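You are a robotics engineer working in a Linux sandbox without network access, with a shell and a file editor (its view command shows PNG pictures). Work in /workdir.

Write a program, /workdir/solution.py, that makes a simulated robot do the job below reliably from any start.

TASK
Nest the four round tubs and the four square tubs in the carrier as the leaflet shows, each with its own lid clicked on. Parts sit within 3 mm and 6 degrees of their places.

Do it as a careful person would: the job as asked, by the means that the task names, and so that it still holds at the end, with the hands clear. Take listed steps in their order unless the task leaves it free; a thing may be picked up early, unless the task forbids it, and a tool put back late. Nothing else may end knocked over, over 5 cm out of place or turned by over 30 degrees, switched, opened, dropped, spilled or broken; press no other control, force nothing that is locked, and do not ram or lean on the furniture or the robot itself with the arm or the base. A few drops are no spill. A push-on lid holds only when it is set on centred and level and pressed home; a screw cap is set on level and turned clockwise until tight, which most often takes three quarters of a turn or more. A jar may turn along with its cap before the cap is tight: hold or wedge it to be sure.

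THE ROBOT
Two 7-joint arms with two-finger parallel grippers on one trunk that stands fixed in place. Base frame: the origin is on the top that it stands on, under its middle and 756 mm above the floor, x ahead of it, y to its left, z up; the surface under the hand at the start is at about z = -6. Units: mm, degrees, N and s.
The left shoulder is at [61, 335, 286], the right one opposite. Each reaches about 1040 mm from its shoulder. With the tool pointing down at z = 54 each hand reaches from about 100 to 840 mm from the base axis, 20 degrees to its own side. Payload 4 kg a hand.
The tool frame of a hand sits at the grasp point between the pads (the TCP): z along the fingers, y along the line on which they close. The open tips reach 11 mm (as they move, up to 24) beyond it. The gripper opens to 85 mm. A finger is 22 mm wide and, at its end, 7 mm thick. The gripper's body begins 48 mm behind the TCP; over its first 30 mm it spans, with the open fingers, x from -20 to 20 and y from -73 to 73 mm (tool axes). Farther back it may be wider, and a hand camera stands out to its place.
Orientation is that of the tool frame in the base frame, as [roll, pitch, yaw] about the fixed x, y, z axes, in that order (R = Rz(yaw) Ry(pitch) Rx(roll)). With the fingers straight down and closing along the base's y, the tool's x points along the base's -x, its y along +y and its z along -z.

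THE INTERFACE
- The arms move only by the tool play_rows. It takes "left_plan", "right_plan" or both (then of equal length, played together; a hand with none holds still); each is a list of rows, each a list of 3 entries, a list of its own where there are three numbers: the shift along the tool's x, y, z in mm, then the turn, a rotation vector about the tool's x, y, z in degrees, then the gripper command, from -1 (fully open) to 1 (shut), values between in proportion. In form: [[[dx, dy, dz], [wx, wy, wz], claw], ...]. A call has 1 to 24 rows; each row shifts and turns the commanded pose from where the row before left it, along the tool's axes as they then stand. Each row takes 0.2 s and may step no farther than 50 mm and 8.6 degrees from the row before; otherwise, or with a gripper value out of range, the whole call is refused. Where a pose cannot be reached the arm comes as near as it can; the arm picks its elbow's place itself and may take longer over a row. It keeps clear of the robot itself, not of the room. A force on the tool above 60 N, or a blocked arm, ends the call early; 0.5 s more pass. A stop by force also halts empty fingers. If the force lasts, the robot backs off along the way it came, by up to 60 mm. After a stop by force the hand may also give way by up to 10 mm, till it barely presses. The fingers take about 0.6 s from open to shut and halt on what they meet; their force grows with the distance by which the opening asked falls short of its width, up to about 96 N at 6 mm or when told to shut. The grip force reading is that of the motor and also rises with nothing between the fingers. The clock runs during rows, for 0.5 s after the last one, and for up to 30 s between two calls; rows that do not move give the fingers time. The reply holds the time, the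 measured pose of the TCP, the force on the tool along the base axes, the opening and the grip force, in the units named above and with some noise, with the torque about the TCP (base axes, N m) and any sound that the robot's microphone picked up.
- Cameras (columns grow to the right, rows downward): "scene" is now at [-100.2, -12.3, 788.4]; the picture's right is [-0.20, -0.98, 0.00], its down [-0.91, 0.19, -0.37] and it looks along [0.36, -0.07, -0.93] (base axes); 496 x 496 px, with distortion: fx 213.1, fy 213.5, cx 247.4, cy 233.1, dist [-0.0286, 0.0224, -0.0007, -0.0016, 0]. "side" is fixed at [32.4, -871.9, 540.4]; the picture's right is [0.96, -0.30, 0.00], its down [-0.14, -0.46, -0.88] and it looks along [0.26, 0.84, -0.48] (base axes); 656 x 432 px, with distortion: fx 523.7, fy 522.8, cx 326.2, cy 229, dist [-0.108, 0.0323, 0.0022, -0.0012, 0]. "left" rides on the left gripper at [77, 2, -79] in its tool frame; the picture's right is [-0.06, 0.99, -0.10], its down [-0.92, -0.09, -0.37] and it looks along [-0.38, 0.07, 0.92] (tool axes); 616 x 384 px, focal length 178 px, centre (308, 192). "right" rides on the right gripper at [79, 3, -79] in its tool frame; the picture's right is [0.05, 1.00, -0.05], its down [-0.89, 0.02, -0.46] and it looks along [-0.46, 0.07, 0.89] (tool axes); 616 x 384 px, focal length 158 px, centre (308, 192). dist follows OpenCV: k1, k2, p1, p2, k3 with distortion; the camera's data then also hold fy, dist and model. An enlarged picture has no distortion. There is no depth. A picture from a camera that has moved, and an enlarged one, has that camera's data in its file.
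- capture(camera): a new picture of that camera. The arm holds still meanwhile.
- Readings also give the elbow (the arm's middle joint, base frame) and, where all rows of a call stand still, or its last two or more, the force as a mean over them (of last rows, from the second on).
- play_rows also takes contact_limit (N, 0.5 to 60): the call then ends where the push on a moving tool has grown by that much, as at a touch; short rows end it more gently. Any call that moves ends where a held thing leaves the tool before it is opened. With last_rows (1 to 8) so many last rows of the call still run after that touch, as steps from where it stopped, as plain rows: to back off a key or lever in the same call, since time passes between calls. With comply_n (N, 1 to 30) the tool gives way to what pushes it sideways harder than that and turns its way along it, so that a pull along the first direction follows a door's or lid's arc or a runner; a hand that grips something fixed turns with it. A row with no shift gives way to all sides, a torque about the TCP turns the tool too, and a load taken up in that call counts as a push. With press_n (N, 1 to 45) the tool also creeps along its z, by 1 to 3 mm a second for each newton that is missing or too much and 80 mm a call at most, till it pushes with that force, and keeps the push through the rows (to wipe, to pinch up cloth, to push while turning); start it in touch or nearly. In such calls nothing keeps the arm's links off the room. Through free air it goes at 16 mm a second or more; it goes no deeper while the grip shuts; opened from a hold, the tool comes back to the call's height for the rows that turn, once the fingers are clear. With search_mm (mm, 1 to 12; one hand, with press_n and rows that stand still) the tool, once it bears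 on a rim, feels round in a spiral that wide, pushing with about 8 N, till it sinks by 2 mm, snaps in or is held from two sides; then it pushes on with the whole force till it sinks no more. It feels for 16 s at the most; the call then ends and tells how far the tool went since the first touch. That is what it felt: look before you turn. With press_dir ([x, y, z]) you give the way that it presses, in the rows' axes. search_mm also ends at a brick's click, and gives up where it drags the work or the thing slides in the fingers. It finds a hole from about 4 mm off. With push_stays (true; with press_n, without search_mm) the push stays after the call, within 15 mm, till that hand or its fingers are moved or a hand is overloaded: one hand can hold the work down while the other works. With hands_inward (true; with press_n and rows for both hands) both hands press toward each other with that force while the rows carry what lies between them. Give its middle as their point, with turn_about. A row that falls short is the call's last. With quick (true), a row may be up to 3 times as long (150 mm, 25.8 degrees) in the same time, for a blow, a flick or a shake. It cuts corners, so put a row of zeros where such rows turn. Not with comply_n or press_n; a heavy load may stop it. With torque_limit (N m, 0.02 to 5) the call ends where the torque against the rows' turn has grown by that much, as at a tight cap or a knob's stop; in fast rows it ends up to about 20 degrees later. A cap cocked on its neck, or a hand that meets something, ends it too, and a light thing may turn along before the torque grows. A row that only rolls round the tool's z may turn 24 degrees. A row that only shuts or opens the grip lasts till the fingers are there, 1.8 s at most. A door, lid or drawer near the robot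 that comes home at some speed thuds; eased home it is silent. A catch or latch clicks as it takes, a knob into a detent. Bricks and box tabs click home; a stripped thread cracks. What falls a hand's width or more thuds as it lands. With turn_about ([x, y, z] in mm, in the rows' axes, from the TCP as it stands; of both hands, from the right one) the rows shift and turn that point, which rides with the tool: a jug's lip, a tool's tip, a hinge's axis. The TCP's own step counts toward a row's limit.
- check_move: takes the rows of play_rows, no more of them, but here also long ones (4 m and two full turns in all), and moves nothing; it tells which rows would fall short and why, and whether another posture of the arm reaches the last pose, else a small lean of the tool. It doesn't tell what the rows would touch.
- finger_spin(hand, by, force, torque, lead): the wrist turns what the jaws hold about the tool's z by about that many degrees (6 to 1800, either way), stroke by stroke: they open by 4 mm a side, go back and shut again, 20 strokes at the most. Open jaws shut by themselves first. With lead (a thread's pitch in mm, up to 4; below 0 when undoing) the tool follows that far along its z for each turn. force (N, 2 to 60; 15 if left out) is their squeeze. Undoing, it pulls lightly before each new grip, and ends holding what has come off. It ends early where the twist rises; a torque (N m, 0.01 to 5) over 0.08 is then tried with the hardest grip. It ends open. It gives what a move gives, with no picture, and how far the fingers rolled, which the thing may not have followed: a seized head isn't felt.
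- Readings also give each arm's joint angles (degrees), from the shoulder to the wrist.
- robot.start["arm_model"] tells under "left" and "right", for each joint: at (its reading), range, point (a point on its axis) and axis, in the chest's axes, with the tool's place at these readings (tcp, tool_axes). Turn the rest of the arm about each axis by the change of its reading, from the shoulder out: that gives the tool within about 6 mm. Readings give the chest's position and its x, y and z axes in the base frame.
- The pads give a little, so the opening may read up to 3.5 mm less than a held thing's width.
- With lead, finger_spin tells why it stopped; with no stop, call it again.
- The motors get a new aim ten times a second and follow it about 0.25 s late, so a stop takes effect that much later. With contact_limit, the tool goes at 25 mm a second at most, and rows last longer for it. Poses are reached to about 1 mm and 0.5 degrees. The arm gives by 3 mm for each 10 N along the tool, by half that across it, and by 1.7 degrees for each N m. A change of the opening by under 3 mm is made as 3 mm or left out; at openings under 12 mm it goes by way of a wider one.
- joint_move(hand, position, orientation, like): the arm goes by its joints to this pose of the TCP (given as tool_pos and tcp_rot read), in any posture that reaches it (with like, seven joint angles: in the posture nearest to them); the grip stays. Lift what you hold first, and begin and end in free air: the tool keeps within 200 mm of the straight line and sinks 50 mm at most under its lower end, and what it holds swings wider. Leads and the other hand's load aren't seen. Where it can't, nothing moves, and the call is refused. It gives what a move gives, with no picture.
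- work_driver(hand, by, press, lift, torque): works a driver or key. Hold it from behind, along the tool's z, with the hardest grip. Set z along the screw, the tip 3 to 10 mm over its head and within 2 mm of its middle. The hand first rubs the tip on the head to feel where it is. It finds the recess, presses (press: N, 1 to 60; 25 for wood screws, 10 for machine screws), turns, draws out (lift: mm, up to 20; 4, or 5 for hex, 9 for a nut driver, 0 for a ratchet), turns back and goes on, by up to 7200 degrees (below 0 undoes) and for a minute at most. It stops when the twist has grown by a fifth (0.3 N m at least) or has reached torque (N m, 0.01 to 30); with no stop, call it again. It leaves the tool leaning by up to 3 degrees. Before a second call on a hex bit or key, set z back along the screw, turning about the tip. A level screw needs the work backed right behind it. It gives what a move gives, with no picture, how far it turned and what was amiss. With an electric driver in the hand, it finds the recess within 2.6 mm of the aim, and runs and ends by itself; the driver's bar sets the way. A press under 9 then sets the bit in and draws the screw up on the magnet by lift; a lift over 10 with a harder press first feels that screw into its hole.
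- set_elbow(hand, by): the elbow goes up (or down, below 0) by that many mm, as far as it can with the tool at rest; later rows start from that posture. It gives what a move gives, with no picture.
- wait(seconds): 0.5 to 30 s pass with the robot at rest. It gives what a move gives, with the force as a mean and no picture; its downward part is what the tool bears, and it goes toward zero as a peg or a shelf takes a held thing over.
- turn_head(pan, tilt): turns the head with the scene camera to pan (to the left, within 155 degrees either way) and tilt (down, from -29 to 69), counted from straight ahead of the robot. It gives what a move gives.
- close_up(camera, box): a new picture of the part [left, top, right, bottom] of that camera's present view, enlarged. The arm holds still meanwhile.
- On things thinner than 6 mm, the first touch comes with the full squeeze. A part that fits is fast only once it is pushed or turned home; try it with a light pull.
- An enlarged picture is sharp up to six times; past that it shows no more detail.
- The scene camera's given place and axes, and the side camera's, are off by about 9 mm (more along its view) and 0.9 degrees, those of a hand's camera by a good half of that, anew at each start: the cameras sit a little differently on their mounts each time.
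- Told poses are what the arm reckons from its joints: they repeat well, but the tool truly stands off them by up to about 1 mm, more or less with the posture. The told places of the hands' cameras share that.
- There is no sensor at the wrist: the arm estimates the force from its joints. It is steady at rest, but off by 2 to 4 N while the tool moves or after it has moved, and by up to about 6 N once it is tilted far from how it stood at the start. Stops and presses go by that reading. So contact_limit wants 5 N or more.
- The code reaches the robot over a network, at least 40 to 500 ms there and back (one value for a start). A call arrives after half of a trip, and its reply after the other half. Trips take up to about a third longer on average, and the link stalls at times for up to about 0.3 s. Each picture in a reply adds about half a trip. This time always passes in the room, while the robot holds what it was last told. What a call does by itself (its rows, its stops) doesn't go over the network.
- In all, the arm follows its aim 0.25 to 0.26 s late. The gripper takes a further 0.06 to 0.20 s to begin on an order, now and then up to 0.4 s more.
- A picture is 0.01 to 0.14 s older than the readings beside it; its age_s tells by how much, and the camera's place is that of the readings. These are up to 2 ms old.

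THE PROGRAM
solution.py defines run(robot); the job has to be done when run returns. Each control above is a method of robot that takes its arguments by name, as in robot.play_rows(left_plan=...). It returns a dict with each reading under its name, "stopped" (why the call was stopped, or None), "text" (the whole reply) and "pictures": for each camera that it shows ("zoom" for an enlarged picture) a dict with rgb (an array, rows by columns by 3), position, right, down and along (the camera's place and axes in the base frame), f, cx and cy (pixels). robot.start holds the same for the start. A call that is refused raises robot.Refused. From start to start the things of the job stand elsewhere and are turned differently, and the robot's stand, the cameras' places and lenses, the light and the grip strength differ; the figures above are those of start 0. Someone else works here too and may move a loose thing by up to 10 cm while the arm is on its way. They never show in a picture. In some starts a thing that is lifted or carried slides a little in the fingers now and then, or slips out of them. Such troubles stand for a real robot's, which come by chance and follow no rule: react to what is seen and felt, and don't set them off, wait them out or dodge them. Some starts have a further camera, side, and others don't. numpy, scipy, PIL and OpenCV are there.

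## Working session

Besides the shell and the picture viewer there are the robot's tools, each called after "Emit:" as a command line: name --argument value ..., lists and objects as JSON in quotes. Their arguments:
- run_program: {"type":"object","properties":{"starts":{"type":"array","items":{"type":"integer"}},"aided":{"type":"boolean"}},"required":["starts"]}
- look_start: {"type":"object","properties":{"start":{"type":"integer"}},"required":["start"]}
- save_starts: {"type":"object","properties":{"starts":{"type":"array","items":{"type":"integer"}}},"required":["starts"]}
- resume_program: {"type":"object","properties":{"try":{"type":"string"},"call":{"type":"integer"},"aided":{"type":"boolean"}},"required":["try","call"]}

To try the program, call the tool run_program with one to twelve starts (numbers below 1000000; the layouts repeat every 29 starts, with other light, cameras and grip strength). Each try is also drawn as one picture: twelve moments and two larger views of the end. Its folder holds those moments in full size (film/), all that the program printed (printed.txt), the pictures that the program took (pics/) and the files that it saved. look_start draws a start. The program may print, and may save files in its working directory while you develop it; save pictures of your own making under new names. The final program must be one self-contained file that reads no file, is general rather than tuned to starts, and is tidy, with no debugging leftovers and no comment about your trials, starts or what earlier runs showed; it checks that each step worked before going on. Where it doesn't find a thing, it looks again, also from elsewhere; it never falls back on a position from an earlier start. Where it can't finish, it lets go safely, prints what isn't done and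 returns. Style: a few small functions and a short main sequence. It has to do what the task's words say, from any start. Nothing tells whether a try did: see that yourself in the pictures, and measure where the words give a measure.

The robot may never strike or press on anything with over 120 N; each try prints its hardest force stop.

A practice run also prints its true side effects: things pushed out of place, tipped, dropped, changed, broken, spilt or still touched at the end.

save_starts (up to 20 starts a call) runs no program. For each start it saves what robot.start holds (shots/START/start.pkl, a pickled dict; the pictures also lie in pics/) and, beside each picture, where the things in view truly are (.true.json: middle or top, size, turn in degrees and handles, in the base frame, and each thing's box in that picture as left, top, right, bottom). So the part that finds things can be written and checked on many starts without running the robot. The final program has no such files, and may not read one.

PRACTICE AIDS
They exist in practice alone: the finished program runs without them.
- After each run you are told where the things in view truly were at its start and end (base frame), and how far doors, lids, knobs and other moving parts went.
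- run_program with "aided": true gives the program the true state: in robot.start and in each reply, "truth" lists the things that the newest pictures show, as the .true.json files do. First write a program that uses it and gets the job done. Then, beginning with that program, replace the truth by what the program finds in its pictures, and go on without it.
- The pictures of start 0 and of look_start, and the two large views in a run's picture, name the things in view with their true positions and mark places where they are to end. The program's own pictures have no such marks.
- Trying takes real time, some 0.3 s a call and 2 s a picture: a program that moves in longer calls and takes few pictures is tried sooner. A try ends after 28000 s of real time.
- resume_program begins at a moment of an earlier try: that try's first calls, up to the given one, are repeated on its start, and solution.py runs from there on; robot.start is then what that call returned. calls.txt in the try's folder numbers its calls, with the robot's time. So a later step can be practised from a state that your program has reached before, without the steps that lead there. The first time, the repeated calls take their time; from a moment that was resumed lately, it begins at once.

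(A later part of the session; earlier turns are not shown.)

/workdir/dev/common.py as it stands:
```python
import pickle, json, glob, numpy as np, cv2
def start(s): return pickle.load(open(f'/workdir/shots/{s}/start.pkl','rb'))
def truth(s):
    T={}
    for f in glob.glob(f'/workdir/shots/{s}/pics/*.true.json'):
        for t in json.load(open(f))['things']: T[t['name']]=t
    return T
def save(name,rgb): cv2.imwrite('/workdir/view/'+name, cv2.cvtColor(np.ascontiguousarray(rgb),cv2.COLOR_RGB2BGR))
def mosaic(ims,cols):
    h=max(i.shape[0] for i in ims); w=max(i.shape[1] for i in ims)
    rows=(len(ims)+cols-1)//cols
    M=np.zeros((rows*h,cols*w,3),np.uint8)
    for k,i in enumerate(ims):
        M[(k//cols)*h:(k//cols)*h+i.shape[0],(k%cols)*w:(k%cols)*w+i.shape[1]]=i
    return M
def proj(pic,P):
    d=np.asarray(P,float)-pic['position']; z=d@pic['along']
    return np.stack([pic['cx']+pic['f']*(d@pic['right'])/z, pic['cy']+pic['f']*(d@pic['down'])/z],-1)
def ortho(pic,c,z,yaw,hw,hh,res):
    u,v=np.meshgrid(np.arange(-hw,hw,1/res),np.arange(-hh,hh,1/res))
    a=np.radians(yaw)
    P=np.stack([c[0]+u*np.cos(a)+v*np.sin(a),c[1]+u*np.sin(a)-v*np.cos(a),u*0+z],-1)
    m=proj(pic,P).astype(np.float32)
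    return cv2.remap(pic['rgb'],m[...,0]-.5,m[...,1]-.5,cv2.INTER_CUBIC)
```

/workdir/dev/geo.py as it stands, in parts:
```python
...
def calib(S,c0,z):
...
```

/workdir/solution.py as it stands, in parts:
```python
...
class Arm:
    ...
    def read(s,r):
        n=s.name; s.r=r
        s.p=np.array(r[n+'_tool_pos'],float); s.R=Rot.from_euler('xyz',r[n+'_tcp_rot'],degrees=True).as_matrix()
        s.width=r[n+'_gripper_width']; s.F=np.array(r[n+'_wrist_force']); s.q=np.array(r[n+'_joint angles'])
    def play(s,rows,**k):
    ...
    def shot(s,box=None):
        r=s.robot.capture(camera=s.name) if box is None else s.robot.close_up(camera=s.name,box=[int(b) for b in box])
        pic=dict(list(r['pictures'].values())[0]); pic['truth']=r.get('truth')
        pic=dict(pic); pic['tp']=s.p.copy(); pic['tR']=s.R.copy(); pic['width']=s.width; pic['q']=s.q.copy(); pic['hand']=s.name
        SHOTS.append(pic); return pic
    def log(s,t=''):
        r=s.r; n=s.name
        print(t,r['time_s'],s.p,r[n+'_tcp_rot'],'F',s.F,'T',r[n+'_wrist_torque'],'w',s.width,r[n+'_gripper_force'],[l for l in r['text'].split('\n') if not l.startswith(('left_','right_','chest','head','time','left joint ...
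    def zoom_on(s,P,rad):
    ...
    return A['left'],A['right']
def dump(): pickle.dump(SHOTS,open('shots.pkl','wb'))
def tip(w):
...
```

```bash
cd /workdir; mkdir -p sol; cat > sol/a_base.py <<'E'
"""Nest two sets of four tubs in their carrier and click their lids on, in the leaflet's order.

Tubs are held from the inside, since no finger fits between two nested walls; lids are held by
their knobs. Every place comes from fitting the parts' outlines to the hand cameras' pictures.
Units are mm, degrees and N. Poses are 4 x 4 matrices in the robot's base frame.
"""
import itertools

import cv2
import numpy as np
from scipy.ndimage import gaussian_filter1d
from scipy.optimize import least_squares
from scipy.spatial.transform import Rotation

UP = np.array([0.0, 0.0, 1.0])


class Trouble(Exception):
    """A step did not work out."""


# ---------------------------------------------------------------- poses

def shift(x, y, z):
    pose = np.eye(4)
    pose[:3, 3] = x, y, z
    return pose


def turn(x=0.0, y=0.0, z=0.0):
    """The pose of a rotation vector."""
    pose = np.eye(4)
    pose[:3, :3] = cv2.Rodrigues(np.radians([x, y, z]))[0]
    return pose


def turn_of(pose):
    return Rotation.from_matrix(pose[:3, :3]).as_rotvec(degrees=True)


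def inverse(pose):
    return np.linalg.inv(pose)


def apply(pose, points):
    return np.asarray(points) @ pose[:3, :3].T + pose[:3, 3]


def upright(x, y, z, yaw):
    return shift(x, y, z) @ turn(z=yaw)


def at_height(pose, z):
    return shift(0, 0, z - pose[2, 3]) @ pose


def yaw_of(pose):
    return np.degrees(np.arctan2(pose[1, 0], pose[0, 0]))


def tilt_of(pose):
    return np.degrees(np.arccos(np.clip(pose[2, 2], -1, 1)))


def apart(a, b):
    """The level distance between two poses."""
    return np.linalg.norm(a[:2, 3] - b[:2, 3])


def wrap(angle, period=360.0):
    return (angle + period / 2) % period - period / 2


def unit(vector):
    return vector / (np.linalg.norm(vector, axis=-1, keepdims=True) + 1e-12)


def tool_pose(point, heading, lean=0.0, beyond=0.0):
    """Fingers down, camera toward `heading`, leaning about the jaws' line, with `point` that far beyond the TCP."""
    return upright(*point, heading) @ turn(x=180) @ turn(y=lean) @ shift(0, 0, -beyond)


E
cat > sol/c_arm.py <<'E'
# ---------------------------------------------------------------- arms

def tip_beyond(opening):
    """How far the finger tips reach beyond the TCP: they swing on links of 57.5 mm."""
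    return np.sqrt(57.5 ** 2 - (opening / 2 - 5.5) ** 2) - 33.0


class Arm:
    def __init__(self, robot, name):
        self.robot, self.name = robot, name
        model = robot.start["arm_model"][name]
        joints = np.array(model["point"])
        self.shoulder = np.append(joints[0, :2], joints[1, 2]) + robot.start["chest position"]
        self.upper_arm = np.linalg.norm(joints[3] - joints[1])
        self.forearm = np.linalg.norm(joints[5] - joints[3])
        self.hand = np.linalg.norm(model["tcp"] - joints[5])
        self.read(robot.start)
        self.opening = min(self.width, 85.0)
        picture = robot.capture(camera=name)["pictures"][name]
        self.lens = View(picture)
        self.told_mount = inverse(self.pose) @ self.lens.told
        self.camera_error = np.zeros(6)

    def read(self, reply):
        self.pose = shift(*reply[self.name + "_tool_pos"])
        self.pose[:3, :3] = Rotation.from_euler("xyz", reply[self.name + "_tcp_rot"], degrees=True).as_matrix()
        self.width = reply[self.name + "_gripper_width"]
        self.force = np.array(reply[self.name + "_wrist_force"])
        self.elbow = np.array(reply[self.name + "_elbow"])

    # what the arm can reach

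    def wrist(self, pose):
        return pose[:3, 3] - self.hand * pose[:3, 2] - self.shoulder

    def forearm_in_tool(self, pose):
        """The forearm's direction in the tool's axes, with the elbow up."""
        wrist = self.wrist(pose)
        span = np.linalg.norm(wrist)
        along = np.clip((span ** 2 + self.forearm ** 2 - self.upper_arm ** 2) / (2 * span * self.forearm), -1, 1)
        upward = unit(UP - wrist * wrist[2] / span ** 2)
        return (along * wrist / span - np.sqrt(1 - along ** 2) * upward) @ pose[:3, :3]

    def twist(self, pose):
        forearm = self.forearm_in_tool(pose)
        return np.degrees(np.arctan2(forearm[1], forearm[0]))

    def reaches(self, pose, spare=0.0):
        span = np.linalg.norm(self.wrist(pose))
        bend = np.degrees(np.arccos(self.forearm_in_tool(pose)[2]))
        return (248 + spare < span < 729 - spare and 8 < bend < 114
                and abs(self.twist(pose)) < 165 - 3 * spare)

    def within_reach(self, pose):
        """The pose, shifted level toward or away from the shoulder as far as the arm needs it."""
        wrist = self.wrist(pose)
        radius = np.linalg.norm(wrist[:2])
        least = np.sqrt(max(250 ** 2 - wrist[2] ** 2, 200 ** 2))
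        most = np.sqrt(728 ** 2 - wrist[2] ** 2)
        return shift(*wrist[:2] * (np.clip(radius, least, most) / radius - 1), 0) @ pose

    # moving

    def play(self, steps, **options):
        """Plays steps (poses, each in the frame of the one before) and gives the last reply."""
        claw = float(np.clip(1 - self.opening / 42.5, -1, 1))
        rows = [[step[:3, 3].tolist(), turn_of(step).tolist(), claw] for step in steps]
        for first in range(0, len(rows), 24):
            reply = self.robot.play_rows(**{self.name + "_plan": rows[first:first + 24]}, **options)
            self.read(reply)
            if reply["stopped"]:
                break
        return reply

    def follow(self, path, **options):
        path = [self.pose] + list(path)
        return self.play([inverse(a) @ b for a, b in zip(path, path[1:])], **options)

    def line(self, goal, step=40.0, **options):
        rotation = turn_of(inverse(self.pose) @ goal)
        way = goal[:3, 3] - self.pose[:3, 3]
        count = int(max(np.linalg.norm(way) / step, np.linalg.norm(rotation) / 8)) + 1
        shares = np.arange(1, count + 1) / count
        return self.follow([shift(*way * t) @ self.pose @ turn(*rotation * t) for t in shares], **options)

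    def miss(self, goal):
        """How far the tool is from a pose; a degree counts as a millimetre."""
        error = inverse(self.pose) @ goal
        return max(np.linalg.norm(error[:3, 3]), np.linalg.norm(turn_of(error)))

    def settle(self, goal, within=0.5):
        for _ in range(4):
            if self.miss(goal) > within:
                self.line(goal)
        if self.miss(goal) > within + 1.5:
            raise Trouble(f"the {self.name} hand does not get to its place")

    def route(self, goal, swing, count):
        """Poses on the way to a goal, with the tool swinging that far about the vertical."""
        way = goal[:3, 3] - self.pose[:3, 3]
        start = shift(*-self.pose[:3, 3]) @ self.pose
        lean = turn_of(inverse(turn(z=swing) @ start) @ goal)
        path = []
        for t in np.arange(1, count + 1) / count:
            t -= 0.06 * np.sin(2 * np.pi * t)
            place = self.pose[:3, 3] + way * t
            outward = (place - self.shoulder) * [1, 1, 0]
            place = place + unit(outward) * max(0.0, 200 - np.linalg.norm(outward)) * np.sin(np.pi * t)
            path.append(self.within_reach(upright(*place, swing * t) @ start @ turn(*lean * t)))
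        return path

    def swing_to(self, goal):
        """Of the two ways round to the goal's heading, the one that keeps the wrist off its stop."""
        forearm = (self.wrist(self.pose) + self.shoulder - self.elbow) @ self.pose[:3, :3]
        now = np.degrees(np.arctan2(forearm[1], forearm[0]))
        short = wrap(yaw_of(goal) - yaw_of(self.pose))

        def strain(swing):
            twists = [now] + [self.twist(pose) for pose in self.route(goal, swing, 12)]
            return abs(np.unwrap(twists, period=360)[-1])
        return min((short, short - 360, short + 360), key=strain)

    def travel(self, goal, floor):
        """Goes to a pose through free air, crossing with the TCP no lower than `floor`."""
        if self.pose[2, 3] < floor - 3:
            self.line(self.within_reach(at_height(self.pose, floor)))
        over = at_height(goal, max(floor, goal[2, 3]))
        swing = self.swing_to(over)
        for count in range(1, 200):
            path = self.route(over, swing, count)
            steps = [inverse(a) @ b for a, b in zip([self.pose] + path, path)]
            if all(np.linalg.norm(s[:3, 3]) < 45 and np.linalg.norm(turn_of(s)) < 8.4 for s in steps):
                break
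        stopped = self.play(steps)["stopped"]
        if stopped:
            raise Trouble(f"the {self.name} hand was {stopped}")
        self.settle(goal, within=4.0)

    def jaws(self, opening):
        self.opening = max(opening, 0.0)
        return self.play([np.eye(4)])

    # looking

    @property
    def mount(self):
        return self.told_mount @ offset(self.camera_error)

    def look(self, centre=None, radius=0.0):
        """A picture of the hand camera, enlarged to a ball about `centre` if one is given."""
        if centre is None:
            return View(self.robot.capture(camera=self.name)["pictures"][self.name], self.camera_error)
        self.lens.pose = self.pose @ self.mount
        reply = self.robot.close_up(camera=self.name, box=self.lens.box(centre, radius))
        return View(reply["pictures"]["zoom"], self.camera_error)


E
cat > sol/b_vision.py <<'E'
# ---------------------------------------------------------------- pictures

def offset(values):
    """The pose of three shifts and a rotation vector."""
    return shift(*values[:3]) @ turn(*values[3:6])


class View:
    """A picture with its camera."""

    def __init__(self, picture, error=(0, 0, 0, 0, 0, 0)):
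        self.rgb = picture["rgb"]
        self.focal, self.centre = picture["f"], np.array([picture["cx"], picture["cy"]])
        self.size = np.array(self.rgb.shape[1::-1])
        self.told = shift(*picture["position"])
        self.told[:3, :3] = np.transpose([picture["right"], picture["down"], picture["along"]])
        self.pose = self.told @ offset(error)
        self.channels = {}

    def depth(self, points):
        return np.maximum((points - self.pose[:3, 3]) @ self.pose[:3, 2], 1.0)

    def project(self, points):
        across = (points - self.pose[:3, 3]) @ self.pose[:3, :2]
        return self.centre + self.focal * across / self.depth(points)[..., None]

    def box(self, centre, radius):
        """The part of the picture, in the picture's proportions, that shows a level disc."""
        angles = np.radians(np.arange(0, 360, 15))
        ring = np.stack([np.cos(angles), np.sin(angles), 0 * angles], 1)
        pixels = np.clip(self.project(centre + radius * ring), 0, self.size)
        low, high = pixels.min(0), pixels.max(0)
        half = self.size / 2 * max(1 / 6, *((high - low) / self.size))
        middle = np.clip((low + high) / 2, half, self.size - half)
        return [int(round(v)) for v in (*(middle - half), *(middle + half))]


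E
cat > dev/hook.py <<'E'

# ================= development recorder (never part of the final program)
import pickle as _pickle, time as _time, traceback as _tb, sys as _sys
class _Rec:
    def __init__(s,robot):
        s._r=robot; s.start=robot.start; s.Refused=robot.Refused; s.shots=[]; s.last=dict(robot.start); s.truth={t['name']:t for t in robot.start.get('truth',[])}; s.n=0; s.log=open('moves.txt','w')
    def __getattr__(s,name):
        f=getattr(s._r,name)
        def call(**k):
            r=f(**k); s.n+=1
            st=[]; fr=_sys._getframe(1); part=None
            while fr and fr.f_code.co_name!='run':
                st.append(fr.f_code.co_name)
                if part is None and hasattr(fr.f_locals.get('part'),'name'): part=fr.f_locals['part'].name
                fr=fr.f_back
            if 'truth' in r: s.truth.update({t['name']:t for t in r['truth']})
            if 'time_s' in r:
                s.last=r
                h=k.get('hand') or ('left' if 'left_plan' in k else 'right')
                extra=[l for l in r['text'].split('\n') if not l.startswith(('left_','right_','chest','head','time','left joints','right joints'))]
                extra=[e.replace("the force on the tool changed by as much as was asked; the commanded pose now lies on the row's line, as far along as the tool got",'CONTACT') for e in extra]
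                t=s.truth.get(part)
                line=f"{s.n} {r['time_s']} {h[0]} {'<'.join(x for x in st if x not in('play','follow'))[:50]} {r[h+'_tool_pos']} {r[h+'_tcp_rot']} F{r[h+'_wrist_force']} w{r[h+'_gripper_width']} ez{r[h+'_elbow'][2]:.0f} q7 {r[h+'_joint angles'][6]:.0f} {(t['centre'],t['yaw'],t['tilt']) if t else ''} {extra or ''}".replace(', ',',').replace('.0,',',')
                print(line,file=s.log,flush=True)
                if any('CONTACT' not in e and e!='heard: snap' and 'mean' not in e for e in extra): print('!',line)
            for key,p in r.get('pictures',{}).items():
                q={a:b for a,b in p.items() if a!='rgb'}; q['png']=cv2.imencode('.png',p['rgb'])[1]; h=k.get('camera'); q['hand']=h; q['call']=s.n; q['stack']=st; q['part']=part
                if h in('left','right'): q['tp']=s.last[h+'_tool_pos']; q['trot']=s.last[h+'_tcp_rot']; q['width']=s.last[h+'_gripper_width']
                q['truth']=dict(s.truth); q['error']=getattr(_sys._getframe(1).f_locals.get('self'),'camera_error',np.zeros(6)).copy()
                s.shots.append(q)
            return r
        return call
_run=run
def run(robot):
    global _R
    _R=_Rec(robot); t0=_time.time(); c0=_time.process_time()
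    try: _run(_R)
    except Exception: print(_tb.format_exc()); raise
    finally:
        _pickle.dump(_R.shots,open('shots.pkl','wb')); print('real %.0f cpu %.0f pics %d'%(_time.time()-t0,_time.process_time()-c0,len(_R.shots)))
E
cat > /tmp/e.py <<'E'
def run(robot):
    arms=[Arm(robot,n) for n in('left','right')]
    T=robot.truth
    c=T['tub carrier']; C=np.array(c['centre'][:2]+[c['foot_top_z'][1]])
    P=np.array([t['centre'] for n,t in T.items() if 'carrier' not in n])
    trays=[P[P[:,1]>C[1]],P[P[:,1]<C[1]]]
    def az(A,p): return np.degrees(np.arctan2(p[1]-A.shoulder[1],p[0]-A.shoulder[0]))
    def park(i):
        A=arms[i]; p=trays[i].mean(0); p=p+unit(p-C)*120; p[2]=300
        p[1]=max(p[1],330) if i==0 else min(p[1],-100)
        p[0]=max(p[0],300)
        A.travel(A.within_reach(tool_pose(p,az(A,p))),280)
    for i in (0,1):
        A=arms[i]; park(1-i); h=az(A,C); A.jaws(0)
        for dh,z,back in((-90,260,30),(-90,150,60),(0,150,0),(0,150,100),(90,150,60),(90,260,30)):
            p=tool_pose([C[0],C[1],z],h+dh)@shift(-back,0,0)
            A.travel(A.within_reach(p),150); A.look(C,135)
        g=tool_pose([C[0],C[1],C[2]+24+15],h)
        if A.reaches(g):
            A.travel(g,150); A.line(shift(0,0,-25)@g,step=2,contact_limit=6); robot.wait(seconds=.5); print('touch',A.pose[:3,3],A.force,C)
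        p=trays[i].mean(0); h=az(A,p)
        for dh in (60,-60):
            A.travel(A.within_reach(tool_pose([p[0],p[1],250],h+dh)),200); A.look(np.r_[p[:2],50],190); A.look()
        for n,t in T.items():
            if 'carrier' not in n and (t['centre'][1]>C[1])==(i==0):
                g=A.within_reach(tool_pose(t['centre'][:2]+[165],h-60))
                A.travel(g,165); A.look(np.r_[t['centre'][:2],t['foot_top_z'][1]],t['size'][0]*.7+15)
E
cat sol/a_base.py sol/b_vision.py sol/c_arm.py /tmp/e.py dev/hook.py > solution.py
```

```text
(no output)
```

Emit:
run_program --starts '[0,2,5,6,10,13,20,24]' --aided true

```text
start 0: the program ran to its end; ended at 114 s after 84 calls; force stops 0; side effects: none; picture: runs/009_start0/film.png
truly, at the start (base frame, mm): tub carrier middle [335.0, -76.0, 6.0], turned -31.0 degrees; tiny round tub middle [425.0, -454.0, 28.0], turned -17.0 degrees; small round tub middle [431.0, -261.0, 38.0], turned -29.0 degrees; medium round tub middle [312.0, -266.0, 47.0], turned 97.0 degrees; large round tub middle [221.0, -281.0, 57.0], turned -105.0 degrees; tiny square tub middle [312.0, -441.0, 28.0], turned 135.0 degrees; small square tub middle [428.0, 115.0, 38.0], turned -44.0 degrees; medium square tub middle [340.0, 134.0, 47.0], turned -174.0 degrees; large square tub middle [235.0, 136.0, 57.0], turned 5.0 degrees; tiny round lid middle [324.0, 325.0, 26.0], turned 125.0 degrees; small round lid middle [432.0, -334.0, 26.0], turned -82.0 degrees; medium round lid middle [352.0, -370.0, 26.0], turned 75.0 degrees; large round lid middle [240.0, -389.0, 26.0], turned -7.0 degrees; tiny square lid middle [427.0, 289.0, 26.0], turned -88.0 degrees; small square lid middle [447.0, 212.0, 26.0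], turned 165.0 degrees; medium square lid middle [340.0, 237.0, 26.0], turned -81.0 degrees
truly, at the end (base frame, mm): tub carrier middle [335.0, -76.0, 6.0], turned -31.0 degrees; tiny round tub middle [425.0, -454.0, 28.0], turned -17.0 degrees; small round tub middle [431.0, -261.0, 38.0], turned -29.0 degrees; medium round tub middle [312.0, -266.0, 47.0], turned 97.0 degrees; large round tub middle [221.0, -281.0, 57.0], turned -105.0 degrees; tiny square tub middle [312.0, -441.0, 28.0], turned 135.0 degrees; small square tub middle [428.0, 115.0, 38.0], turned -44.0 degrees; medium square tub middle [340.0, 134.0, 47.0], turned -174.0 degrees; large square tub middle [235.0, 136.0, 57.0], turned 5.0 degrees; tiny round lid middle [324.0, 325.0, 26.0], turned 125.0 degrees; small round lid middle [432.0, -334.0, 26.0], turned -82.0 degrees; medium round lid middle [352.0, -370.0, 26.0], turned 75.0 degrees; large round lid middle [240.0, -389.0, 26.0], turned -7.0 degrees; tiny square lid middle [427.0, 289.0, 26.0], turned -88.0 degrees; small square lid middle [447.0, 212.0, 26.0], turned 165.0 degrees; medium square lid middle [340.0, 237.0, 26.0], turned -81.0 degrees
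touch [334.3 -75.7  41.7] [ 0.8 -0.2  1.3] [335. -76.  18.]
touch [335.2 -75.6  41.5] [ 0.  -0.2  0.2] [335. -76.  18.]
real 126 cpu 1 pics 37

start 2: the program ran to its end; ended at 151 s after 85 calls; force stops 0; side effects: none; picture: runs/009_start2/film.png
truly, at the start (base frame, mm): tub carrier middle [286.0, 257.0, 8.0], turned -19.0 degrees; tiny round tub middle [351.0, -165.0, 32.0], turned -31.0 degrees; small round tub middle [151.0, 465.0, 42.0], turned -36.0 degrees; medium round tub middle [227.0, 486.0, 51.0], turned -63.0 degrees; large round tub middle [355.0, 522.0, 61.0], turned 144.0 degrees; tiny square tub middle [222.0, 681.0, 32.0], turned 93.0 degrees; small square tub middle [199.0, 4.0, 42.0], turned 11.0 degrees; medium square tub middle [306.0, 16.0, 51.0], turned -123.0 degrees; large square tub middle [426.0, 42.0, 61.0], turned 105.0 degrees; tiny round lid middle [109.0, 653.0, 29.0], turned 172.0 degrees; small round lid middle [247.0, -72.0, 29.0], turned -34.0 degrees; medium round lid middle [333.0, -84.0, 29.0], turned 24.0 degrees; large round lid middle [313.0, 659.0, 29.0], turned 64.0 degrees; tiny square lid middle [268.0, -156.0, 29.0], turned 40.0 degrees; small square lid middle [129.0, 546.0, 29.0], turned 80.0 degrees; medium square lid middle [217.0, 575.0, 29.0], turned 3.0 degrees
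truly, at the end (base frame, mm): tub carrier middle [286.0, 257.0, 8.0], turned -19.0 degrees; tiny round tub middle [351.0, -165.0, 32.0], turned -31.0 degrees; small round tub middle [151.0, 465.0, 42.0], turned -36.0 degrees; medium round tub middle [227.0, 486.0, 51.0], turned -63.0 degrees; large round tub middle [355.0, 522.0, 61.0], turned 144.0 degrees; tiny square tub middle [222.0, 681.0, 32.0], turned 93.0 degrees; small square tub middle [199.0, 4.0, 42.0], turned 11.0 degrees; medium square tub middle [306.0, 16.0, 51.0], turned -123.0 degrees; large square tub middle [426.0, 42.0, 61.0], turned 105.0 degrees; tiny round lid middle [109.0, 653.0, 29.0], turned 172.0 degrees; small round lid middle [247.0, -72.0, 29.0], turned -34.0 degrees; medium round lid middle [333.0, -84.0, 29.0], turned 24.0 degrees; large round lid middle [313.0, 659.0, 29.0], turned 64.0 degrees; tiny square lid middle [268.0, -156.0, 29.0], turned 40.0 degrees; small square lid middle [129.0, 546.0, 29.0], turned 80.0 degrees; medium square lid middle [217.0, 575.0, 29.0], turned 3.0 degrees
touch [286.8 257.   43.9] [-0.5  1.1  1. ] [286. 257.  20.]
touch [286.6 257.8  44.2] [-1.9  0.1  1.9] [286. 257.  20.]
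real 148 cpu 1 pics 37

start 5: the program ran to its end; ended at 110 s after 80 calls; force stops 0; side effects: none; picture: runs/009_start5/film.png
truly, at the start (base frame, mm): tub carrier middle [258.0, 274.0, 11.0], turned -93.0 degrees; tiny round tub middle [206.0, 67.0, 33.0], turned 36.0 degrees; small round tub middle [243.0, -115.0, 43.0], turned 68.0 degrees; medium round tub middle [325.0, -93.0, 52.0], turned 18.0 degrees; large round tub middle [430.0, -86.0, 62.0], turned 178.0 degrees; tiny square tub middle [294.0, 89.0, 33.0], turned -154.0 degrees; small square tub middle [113.0, 687.0, 43.0], turned 106.0 degrees; medium square tub middle [227.0, 693.0, 52.0], turned -164.0 degrees; large square tub middle [322.0, 715.0, 62.0], turned 10.0 degrees; tiny round lid middle [284.0, 501.0, 31.0], turned 92.0 degrees; small round lid middle [215.0, -22.0, 31.0], turned 61.0 degrees; medium round lid middle [306.0, -6.0, 31.0], turned -64.0 degrees; large round lid middle [407.0, 38.0, 31.0], turned 13.0 degrees; tiny square lid middle [173.0, 500.0, 31.0], turned -117.0 degrees; small square lid middle [149.0, 587.0, 31.0], turned 12.0 degrees; medium square lid middle [235.0, 589.0, 31.0], turned 105.0 degrees
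truly, at the end (base frame, mm): tub carrier middle [258.0, 274.0, 11.0], turned -93.0 degrees; tiny round tub middle [206.0, 67.0, 33.0], turned 36.0 degrees; small round tub middle [243.0, -115.0, 43.0], turned 68.0 degrees; medium round tub middle [325.0, -93.0, 52.0], turned 18.0 degrees; large round tub middle [430.0, -86.0, 62.0], turned 178.0 degrees; tiny square tub middle [294.0, 89.0, 33.0], turned -154.0 degrees; small square tub middle [113.0, 687.0, 43.0], turned 106.0 degrees; medium square tub middle [227.0, 693.0, 52.0], turned -164.0 degrees; large square tub middle [322.0, 715.0, 62.0], turned 10.0 degrees; tiny round lid middle [284.0, 501.0, 31.0], turned 92.0 degrees; small round lid middle [215.0, -22.0, 31.0], turned 61.0 degrees; medium round lid middle [306.0, -6.0, 31.0], turned -64.0 degrees; large round lid middle [407.0, 38.0, 31.0], turned 13.0 degrees; tiny square lid middle [173.0, 500.0, 31.0], turned -117.0 degrees; small square lid middle [149.0, 587.0, 31.0], turned 12.0 degrees; medium square lid middle [235.0, 589.0, 31.0], turned 105.0 degrees
touch [257.5 274.2  47. ] [-0.5 -0.1  0.4] [258. 274.  23.]
real 114 cpu 1 pics 37

start 6: the program ran to its end; ended at 97 s after 75 calls; force stops 0; side effects: none; picture: runs/009_start6/film.png
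truly, at the start (base frame, mm): tub carrier middle [274.0, 371.0, 3.0], turned -146.0 degrees; tiny round tub middle [389.0, -28.0, 25.0], turned -165.0 degrees; small round tub middle [365.0, 143.0, 35.0], turned 11.0 degrees; medium round tub middle [284.0, 135.0, 45.0], turned -122.0 degrees; large round tub middle [191.0, 112.0, 55.0], turned -58.0 degrees; tiny square tub middle [293.0, -43.0, 25.0], turned 75.0 degrees; small square tub middle [324.0, 563.0, 35.0], turned 66.0 degrees; medium square tub middle [231.0, 524.0, 45.0], turned -73.0 degrees; large square tub middle [140.0, 490.0, 55.0], turned -66.0 degrees; tiny round lid middle [237.0, 721.0, 23.0], turned -65.0 degrees; small round lid middle [294.0, 647.0, 23.0], turned -13.0 degrees; medium round lid middle [299.0, 41.0, 23.0], turned -167.0 degrees; large round lid middle [200.0, -13.0, 23.0], turned 89.0 degrees; tiny square lid middle [174.0, 706.0, 23.0], turned -14.0 degrees; small square lid middle [397.0, 62.0, 23.0], turned 36.0 degrees; medium square lid middle [202.0, 622.0, 23.0], turned -72.0 degrees
truly, at the end (base frame, mm): tub carrier middle [274.0, 371.0, 3.0], turned -146.0 degrees; tiny round tub middle [389.0, -28.0, 25.0], turned -165.0 degrees; small round tub middle [365.0, 143.0, 35.0], turned 11.0 degrees; medium round tub middle [284.0, 135.0, 45.0], turned -122.0 degrees; large round tub middle [191.0, 112.0, 55.0], turned -58.0 degrees; tiny square tub middle [293.0, -43.0, 25.0], turned 75.0 degrees; small square tub middle [324.0, 563.0, 35.0], turned 66.0 degrees; medium square tub middle [231.0, 524.0, 45.0], turned -73.0 degrees; large square tub middle [140.0, 490.0, 55.0], turned -66.0 degrees; tiny round lid middle [237.0, 721.0, 23.0], turned -65.0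 degrees; small round lid middle [294.0, 647.0, 23.0], turned -13.0 degrees; medium round lid middle [299.0, 41.0, 23.0], turned -167.0 degrees; large round lid middle [200.0, -13.0, 23.0], turned 89.0 degrees; tiny square lid middle [174.0, 706.0, 23.0], turned -14.0 degrees; small square lid middle [397.0, 62.0, 23.0], turned 36.0 degrees; medium square lid middle [202.0, 622.0, 23.0], turned -72.0 degrees
real 103 cpu 1 pics 37

start 10: the program ran to its end; ended at 137 s after 83 calls; force stops 0; side effects: none; picture: runs/009_start10/film.png
truly, at the start (base frame, mm): tub carrier middle [233.0, -169.0, 5.0], turned 121.0 degrees; tiny round tub middle [422.0, 198.0, 27.0], turned 5.0 degrees; small round tub middle [279.0, 32.0, 36.0], turned 7.0 degrees; medium round tub middle [356.0, 28.0, 45.0], turned 163.0 degrees; large round tub middle [404.0, -426.0, 54.0], turned 55.0 degrees; tiny square tub middle [300.0, 229.0, 27.0], turned -139.0 degrees; small square tub middle [197.0, -371.0, 36.0], turned 82.0 degrees; medium square tub middle [313.0, -391.0, 45.0], turned 90.0 degrees; large square tub middle [468.0, 22.0, 54.0], turned -79.0 degrees; tiny round lid middle [296.0, -575.0, 25.0], turned 153.0 degrees; small round lid middle [275.0, 108.0, 25.0], turned 59.0 degrees; medium round lid middle [364.0, 125.0, 25.0], turned 166.0 degrees; large round lid middle [389.0, -528.0, 25.0], turned -91.0 degrees; tiny square lid middle [205.0, -541.0, 25.0], turned 44.0 degrees; small square lid middle [170.0, -455.0, 25.0], turned 66.0 degrees; medium square lid middle [271.0, -480.0, 25.0], turned 149.0 degrees
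truly, at the end (base frame, mm): tub carrier middle [233.0, -169.0, 5.0], turned 121.0 degrees; tiny round tub middle [422.0, 198.0, 27.0], turned 5.0 degrees; small round tub middle [279.0, 32.0, 36.0], turned 7.0 degrees; medium round tub middle [356.0, 28.0, 45.0], turned 163.0 degrees; large round tub middle [404.0, -426.0, 54.0], turned 55.0 degrees; tiny square tub middle [300.0, 229.0, 27.0], turned -139.0 degrees; small square tub middle [197.0, -371.0, 36.0], turned 82.0 degrees; medium square tub middle [313.0, -391.0, 45.0], turned 90.0 degrees; large square tub middle [468.0, 22.0, 54.0], turned -79.0 degrees; tiny round lid middle [296.0, -575.0, 25.0], turned 153.0 degrees; small round lid middle [275.0, 108.0, 25.0], turned 59.0 degrees; medium round lid middle [364.0, 125.0, 25.0], turned 166.0 degrees; large round lid middle [389.0, -528.0, 25.0], turned -91.0 degrees; tiny square lid middle [205.0, -541.0, 25.0], turned 44.0 degrees; small square lid middle [170.0, -455.0, 25.0], turned 66.0 degrees; medium square lid middle [271.0, -480.0, 25.0], turned 149.0 degrees
touch [ 233.5 -169.5   39.8] [1.3 2.7 3.3] [ 233. -169.   16.]
touch [ 233.7 -168.4   40.2] [ 0.6 -1.6  1.1] [ 233. -169.   16.]
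real 135 cpu 1 pics 37

start 13: the program ran to its end; ended at 149 s after 84 calls; force stops 0; side effects: none; picture: runs/009_start13/film.png
truly, at the start (base frame, mm): tub carrier middle [340.0, -91.0, 6.0], turned -5.0 degrees; tiny round tub middle [161.0, -461.0, 29.0], turned -66.0 degrees; small round tub middle [241.0, 184.0, 39.0], turned 141.0 degrees; medium round tub middle [353.0, 159.0, 48.0], turned -66.0 degrees; large round tub middle [436.0, 133.0, 57.0], turned -175.0 degrees; tiny square tub middle [281.0, -503.0, 29.0], turned -36.0 degrees; small square tub middle [181.0, -267.0, 39.0], turned -13.0 degrees; medium square tub middle [290.0, -254.0, 48.0], turned 84.0 degrees; large square tub middle [391.0, -306.0, 57.0], turned 135.0 degrees; tiny round lid middle [367.0, 383.0, 27.0], turned 165.0 degrees; small round lid middle [254.0, 263.0, 27.0], turned 162.0 degrees; medium round lid middle [353.0, 297.0, 27.0], turned 148.0 degrees; large round lid middle [384.0, -433.0, 27.0], turned -98.0 degrees; tiny square lid middle [270.0, 365.0, 27.0], turned 127.0 degrees; small square lid middle [172.0, -379.0, 27.0], turned 131.0 degrees; medium square lid middle [283.0, -378.0, 27.0], turned 80.0 degrees
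truly, at the end (base frame, mm): tub carrier middle [340.0, -91.0, 6.0], turned -5.0 degrees; tiny round tub middle [161.0, -461.0, 29.0], turned -66.0 degrees; small round tub middle [241.0, 184.0, 39.0], turned 141.0 degrees; medium round tub middle [353.0, 159.0, 48.0], turned -66.0 degrees; large round tub middle [436.0, 133.0, 57.0], turned -175.0 degrees; tiny square tub middle [281.0, -503.0, 29.0], turned -36.0 degrees; small square tub middle [181.0, -267.0, 39.0], turned -13.0 degrees; medium square tub middle [290.0, -254.0, 48.0], turned 84.0 degrees; large square tub middle [391.0, -306.0, 57.0], turned 135.0 degrees; tiny round lid middle [367.0, 383.0, 27.0], turned 165.0 degrees; small round lid middle [254.0, 263.0, 27.0], turned 162.0 degrees; medium round lid middle [353.0, 297.0, 27.0], turned 148.0 degrees; large round lid middle [384.0, -433.0, 27.0], turned -98.0 degrees; tiny square lid middle [270.0, 365.0, 27.0], turned 127.0 degrees; small square lid middle [172.0, -379.0, 27.0], turned 131.0 degrees; medium square lid middle [283.0, -378.0, 27.0], turned 80.0 degrees
touch [340.7 -91.4  41.7] [ 0.2 -1.   3.8] [340. -91.  18.]
touch [339.9 -91.1  41.7] [-0.1  1.4  3.2] [340. -91.  18.]
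real 149 cpu 1 pics 37

start 20: the program crashed; ended at 67 s after 47 calls; force stops 0; side effects: none; picture: runs/009_start20/film.png
truly, at the start (base frame, mm): tub carrier middle [255.0, 332.0, 8.0], turned -179.0 degrees; tiny round tub middle [200.0, 736.0, 32.0], turned -111.0 degrees; small round tub middle [96.0, 530.0, 42.0], turned 44.0 degrees; medium round tub middle [232.0, 532.0, 52.0], turned -40.0 degrees; large round tub middle [334.0, 553.0, 62.0], turned 17.0 degrees; tiny square tub middle [262.0, -140.0, 32.0], turned -92.0 degrees; small square tub middle [197.0, 30.0, 42.0], turned 178.0 degrees; medium square tub middle [312.0, 48.0, 52.0], turned 93.0 degrees; large square tub middle [417.0, 71.0, 62.0], turned -180.0 degrees; tiny round lid middle [117.0, 704.0, 30.0], turned -68.0 degrees; small round lid middle [99.0, 619.0, 30.0], turned -38.0 degrees; medium round lid middle [319.0, -55.0, 30.0], turned -121.0 degrees; large round lid middle [424.0, -34.0, 30.0], turned 37.0 degrees; tiny square lid middle [373.0, -117.0, 30.0], turned 162.0 degrees; small square lid middle [223.0, -48.0, 30.0], turned -160.0 degrees; medium square lid middle [189.0, 657.0, 30.0], turned -119.0 degrees
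truly, at the end (base frame, mm): tub carrier middle [255.0, 332.0, 8.0], turned -179.0 degrees; tiny round tub middle [200.0, 736.0, 32.0], turned -111.0 degrees; small round tub middle [96.0, 530.0, 42.0], turned 44.0 degrees; medium round tub middle [232.0, 532.0, 52.0], turned -40.0 degrees; large round tub middle [334.0, 553.0, 62.0], turned 17.0 degrees; tiny square tub middle [262.0, -140.0, 32.0], turned -92.0 degrees; small square tub middle [197.0, 30.0, 42.0], turned 178.0 degrees; medium square tub middle [312.0, 48.0, 52.0], turned 93.0 degrees; large square tub middle [417.0, 71.0, 62.0], turned -180.0 degrees; tiny round lid middle [117.0, 704.0, 30.0], turned -68.0 degrees; small round lid middle [99.0, 619.0, 30.0], turned -38.0 degrees; medium round lid middle [319.0, -55.0, 30.0], turned -121.0 degrees; large round lid middle [424.0, -34.0, 30.0], turned 37.0 degrees; tiny square lid middle [373.0, -117.0, 30.0], turned 162.0 degrees; small square lid middle [223.0, -48.0, 30.0], turned -160.0 degrees; medium square lid middle [189.0, 657.0, 30.0], turned -119.0 degrees
! 43 63.5 r travel [212.3,330.6,221.0] [-179.9,0,-16.4] F[0.6,-2.3,1.8] w0.0 ez493 q7 -89  ['right hand out of reach,approached as far as the arm can: row 2 (row 2: the arm would meet the other arm; short by 16.0 mm and 0.0 degrees)']
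! 44 64.2 r line<settle<travel [212.5,330.4,220.8] [-179.9,0,-16.4] F[0.8,-2,1.3] w0.0 ez493 q7 -89  ['right hand out of reach,approached as far as the arm can: row 1 (row 1: the arm would meet the other arm; short by 37.0 mm and 0.0 degrees)']
! 45 65.0 r line<settle<travel [212.5,330.4,220.8] [-179.9,0,-16.4] F[0.9,-2,1.5] w0.0 ez493 q7 -89  ['right hand out of reach,approached as far as the arm can: row 1 (row 1: the arm would meet the other arm; short by 37.0 mm and 0.0 degrees)']
! 46 65.7 r line<settle<travel [212.5,330.4,220.7] [-179.9,0,-16.4] F[0.8,-2,1.4] w0.0 ez493 q7 -89  ['right hand out of reach,approached as far as the arm can: row 1 (row 1: the arm would meet the other arm; short by 37.0 mm and 0.0 degrees)']
! 47 66.5 r line<settle<travel [212.5,330.4,220.8] [-179.9,0,-16.4] F[0.8,-1.9,1.3] w0.0 ez493 q7 -89  ['right hand out of reach,approached as far as the arm can: row 1 (row 1: the arm would meet the other arm; short by 37.0 mm and 0.0 degrees)']
Traceback (most recent call last):
  File "solution.py", line 340, in run
    try: _run(_R)
         ~~~~^^^^
  File "solution.py", line 293, in run
    A.travel(A.within_reach(p),150); A.look(C,135)
    ~~~~~~~~^^^^^^^^^^^^^^^^^^^^^^^
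  File "solution.py", line 256, in travel
    self.settle(goal, within=4.0)
    ~~~~~~~~~~~^^^^^^^^^^^^^^^^^^
  File "solution.py", line 215, in settle
    raise Trouble(f"the {self.name} hand does not get to its place")
<run_path>.Trouble: the right hand does not get to its place

real 65 cpu 1 pics 20
Traceback (most recent call last):
  File "solution.py", line 340, in run
    try: _run(_R)
         ~~~~^^^^
  File "solution.py", line 293, in run
    A.travel(A.within_reach(p),150); A.look(C,135)
    ~~~~~~~~^^^^^^^^^^^^^^^^^^^^^^^
  File "solution.py", line 256, in travel
    self.settle(goal, within=4.0)
    ~~~~~~~~~~~^^^^^^^^^^^^^^^^^^
  File "solution.py", line 215, in settle
    raise Trouble(f"the {self.name} hand does not get to its place")
<run_path>.Trouble: the right hand does not get to its place

start 24: the program ran to its end; ended at 117 s after 86 calls; force stops 0; side effects: none; picture: runs/009_start24/film.png
truly, at the start (base frame, mm): tub carrier middle [331.0, 71.0, 6.0], turned -159.0 degrees; tiny round tub middle [217.0, 251.0, 27.0], turned 161.0 degrees; small round tub middle [164.0, -421.0, 37.0], turned -14.0 degrees; medium round tub middle [275.0, -388.0, 47.0], turned 136.0 degrees; large round tub middle [411.0, 422.0, 57.0], turned -136.0 degrees; tiny square tub middle [274.0, -181.0, 27.0], turned -124.0 degrees; small square tub middle [186.0, 435.0, 37.0], turned -162.0 degrees; medium square tub middle [286.0, 449.0, 47.0], turned -166.0 degrees; large square tub middle [377.0, -384.0, 57.0], turned -170.0 degrees; tiny round lid middle [325.0, 234.0, 24.0], turned -30.0 degrees; small round lid middle [202.0, 324.0, 24.0], turned -137.0 degrees; medium round lid middle [281.0, -296.0, 24.0], turned 19.0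 degrees; large round lid middle [404.0, -259.0, 24.0], turned -86.0 degrees; tiny square lid middle [197.0, -220.0, 24.0], turned 26.0 degrees; small square lid middle [174.0, -306.0, 24.0], turned -33.0 degrees; medium square lid middle [298.0, 328.0, 24.0], turned 76.0 degrees
truly, at the end (base frame, mm): tub carrier middle [331.0, 71.0, 6.0], turned -159.0 degrees; tiny round tub middle [217.0, 251.0, 27.0], turned 161.0 degrees; small round tub middle [164.0, -421.0, 37.0], turned -14.0 degrees; medium round tub middle [275.0, -388.0, 47.0], turned 136.0 degrees; large round tub middle [411.0, 422.0, 57.0], turned -136.0 degrees; tiny square tub middle [274.0, -181.0, 27.0], turned -124.0 degrees; small square tub middle [186.0, 435.0, 37.0], turned -162.0 degrees; medium square tub middle [286.0, 449.0, 47.0], turned -166.0 degrees; large square tub middle [377.0, -384.0, 57.0], turned -170.0 degrees; tiny round lid middle [325.0, 234.0, 24.0], turned -30.0 degrees; small round lid middle [202.0, 324.0, 24.0], turned -137.0 degrees; medium round lid middle [281.0, -296.0, 24.0], turned 19.0 degrees; large round lid middle [404.0, -259.0, 24.0], turned -86.0 degrees; tiny square lid middle [197.0, -220.0, 24.0], turned 26.0 degrees; small square lid middle [174.0, -306.0, 24.0], turned -33.0 degrees; medium square lid middle [298.0, 328.0, 24.0], turned 76.0 degrees
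touch [331.3  70.8  41.7] [0.1 0.4 1. ] [331.  71.  18.]
touch [331.7  71.6  42.1] [ 0.9 -0.9  1.8] [331.  71.  18.]
real 124 cpu 1 pics 37
```

```bash
cd /workdir; du -sh runs; df -h . | tail -1
```

```text
303M	runs
/dev/vda        252G  1.8G   80G   3% /
```

```bash
cd /workdir
cat >> dev/common.py <<'E'
def shots(run):
    S=pickle.load(open(f'/workdir/runs/{run}/shots.pkl','rb'))
    for q in S:
        if 'png' in q: q['rgb']=cv2.imdecode(q.pop('png'),1)
    return S
E
cat > /tmp/a.py <<'E'
import sys; sys.path.insert(0,'/workdir/dev')
from geo import *
import geo
X={}
for s in (0,2,5,6,10,13,24):
    S=shots(f'009_start{s}')[2:]; c=truth(s)['tub carrier']
    V=[p for p in S if p['hand']=='left'][:6]+[p for p in S if p['hand']=='right'][:6]
    print(s,c['centre'],c['yaw'],c['size'],c['foot_top_z'])
    X[s]=calib(V,c['centre'][:2]+[c['yaw']]+c['size'][:2],c['foot_top_z'][1])[0]
pickle.dump(X,open('/tmp/X.pkl','wb'))
E
python3 /tmp/a.py
```

```text
0 [335.0, -76.0, 6.0] -31.0 [228.0, 114.0, 24.0] [-6.0, 18.0]
0.17788054278924723 [1.86, -0.95, 5.93, -0.1, 0.29, 0.21, 0.1, -0.56, 1.05, -8.11, 0.48, 0.28, -0.3, -0.12, 335.29, -75.48, -31.08, 228.46, 113.99]
2 [286.0, 257.0, 8.0] -19.0 [232.0, 116.0, 24.0] [-4.0, 20.0]
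0.21706655893145446 [4.95, -0.42, -3.88, 0.1, -0.72, 0.03, 0.08, 4.44, -5.25, -7.0, 0.05, 0.01, -0.04, 0.84, 285.05, 256.38, -18.88, 231.77, 115.7]
5 [258.0, 274.0, 11.0] -93.0 [229.0, 114.0, 24.0] [-1.0, 23.0]
0.18976032178581903 [-0.44, -2.16, -9.21, 0.37, 0.04, 0.3, -0.2, -4.74, 1.77, -7.71, -0.48, -0.3, -0.17, -0.23, 258.57, 273.62, -93.03, 229.18, 114.45]
6 [274.0, 371.0, 3.0] -146.0 [231.0, 116.0, 24.0] [-9.0, 16.0]
0.19277674085707125 [6.85, -2.25, 2.56, 0.49, -0.32, 0.25, -0.25, -2.19, 1.15, -9.77, -0.5, 0.15, 0.62, -0.08, 273.89, 371.43, -146.35, 231.42, 115.55]
10 [233.0, -169.0, 5.0] 121.0 [212.0, 106.0, 22.0] [-6.0, 16.0]
0.20769017237805099 [-0.85, 1.99, -4.01, -0.24, 0.07, -0.22, -0.17, 2.31, 3.21, -7.49, 0.08, -0.26, -0.01, -0.09, 234.61, -172.01, 120.7, 204.69, 106.18]
13 [340.0, -91.0, 6.0] -5.0 [212.0, 106.0, 22.0] [-5.0, 18.0]
0.15012061412134564 [5.55, -0.01, 2.72, 0.58, 0.01, 0.21, -0.1, 2.59, 1.01, 7.52, -0.58, -0.36, -0.41, -0.25, 340.75, -90.98, -4.79, 211.97, 105.87]
24 [331.0, 71.0, 6.0] -159.0 [234.0, 117.0, 25.0] [-7.0, 18.0]
0.25034785525701114 [4.4, -2.46, -0.83, -0.54, -0.38, -0.13, 0.01, -1.63, -3.58, -12.11, 0.02, -0.12, 0.08, 1.01, 330.61, 70.98, -158.6, 234.3, 117.0]
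```

```bash
cd /workdir; cat > /tmp/a.py <<'E'
import sys; sys.path.insert(0,'/workdir/dev')
from common import *
ims=[]
for s,h in ((2,'right'),(5,'left'),(10,'right'),(24,'right')):
    S=[p for p in shots(f'009_start{s}')[2:] if p['hand']==h]
    ims+=[cv2.resize(S[k]['rgb'],None,fx=.8,fy=.8,interpolation=cv2.INTER_AREA) for k in(1,6,8,10)]
save('a.png',mosaic(ims,4))
E
python3 /tmp/a.py
```

```text
(no output)
```

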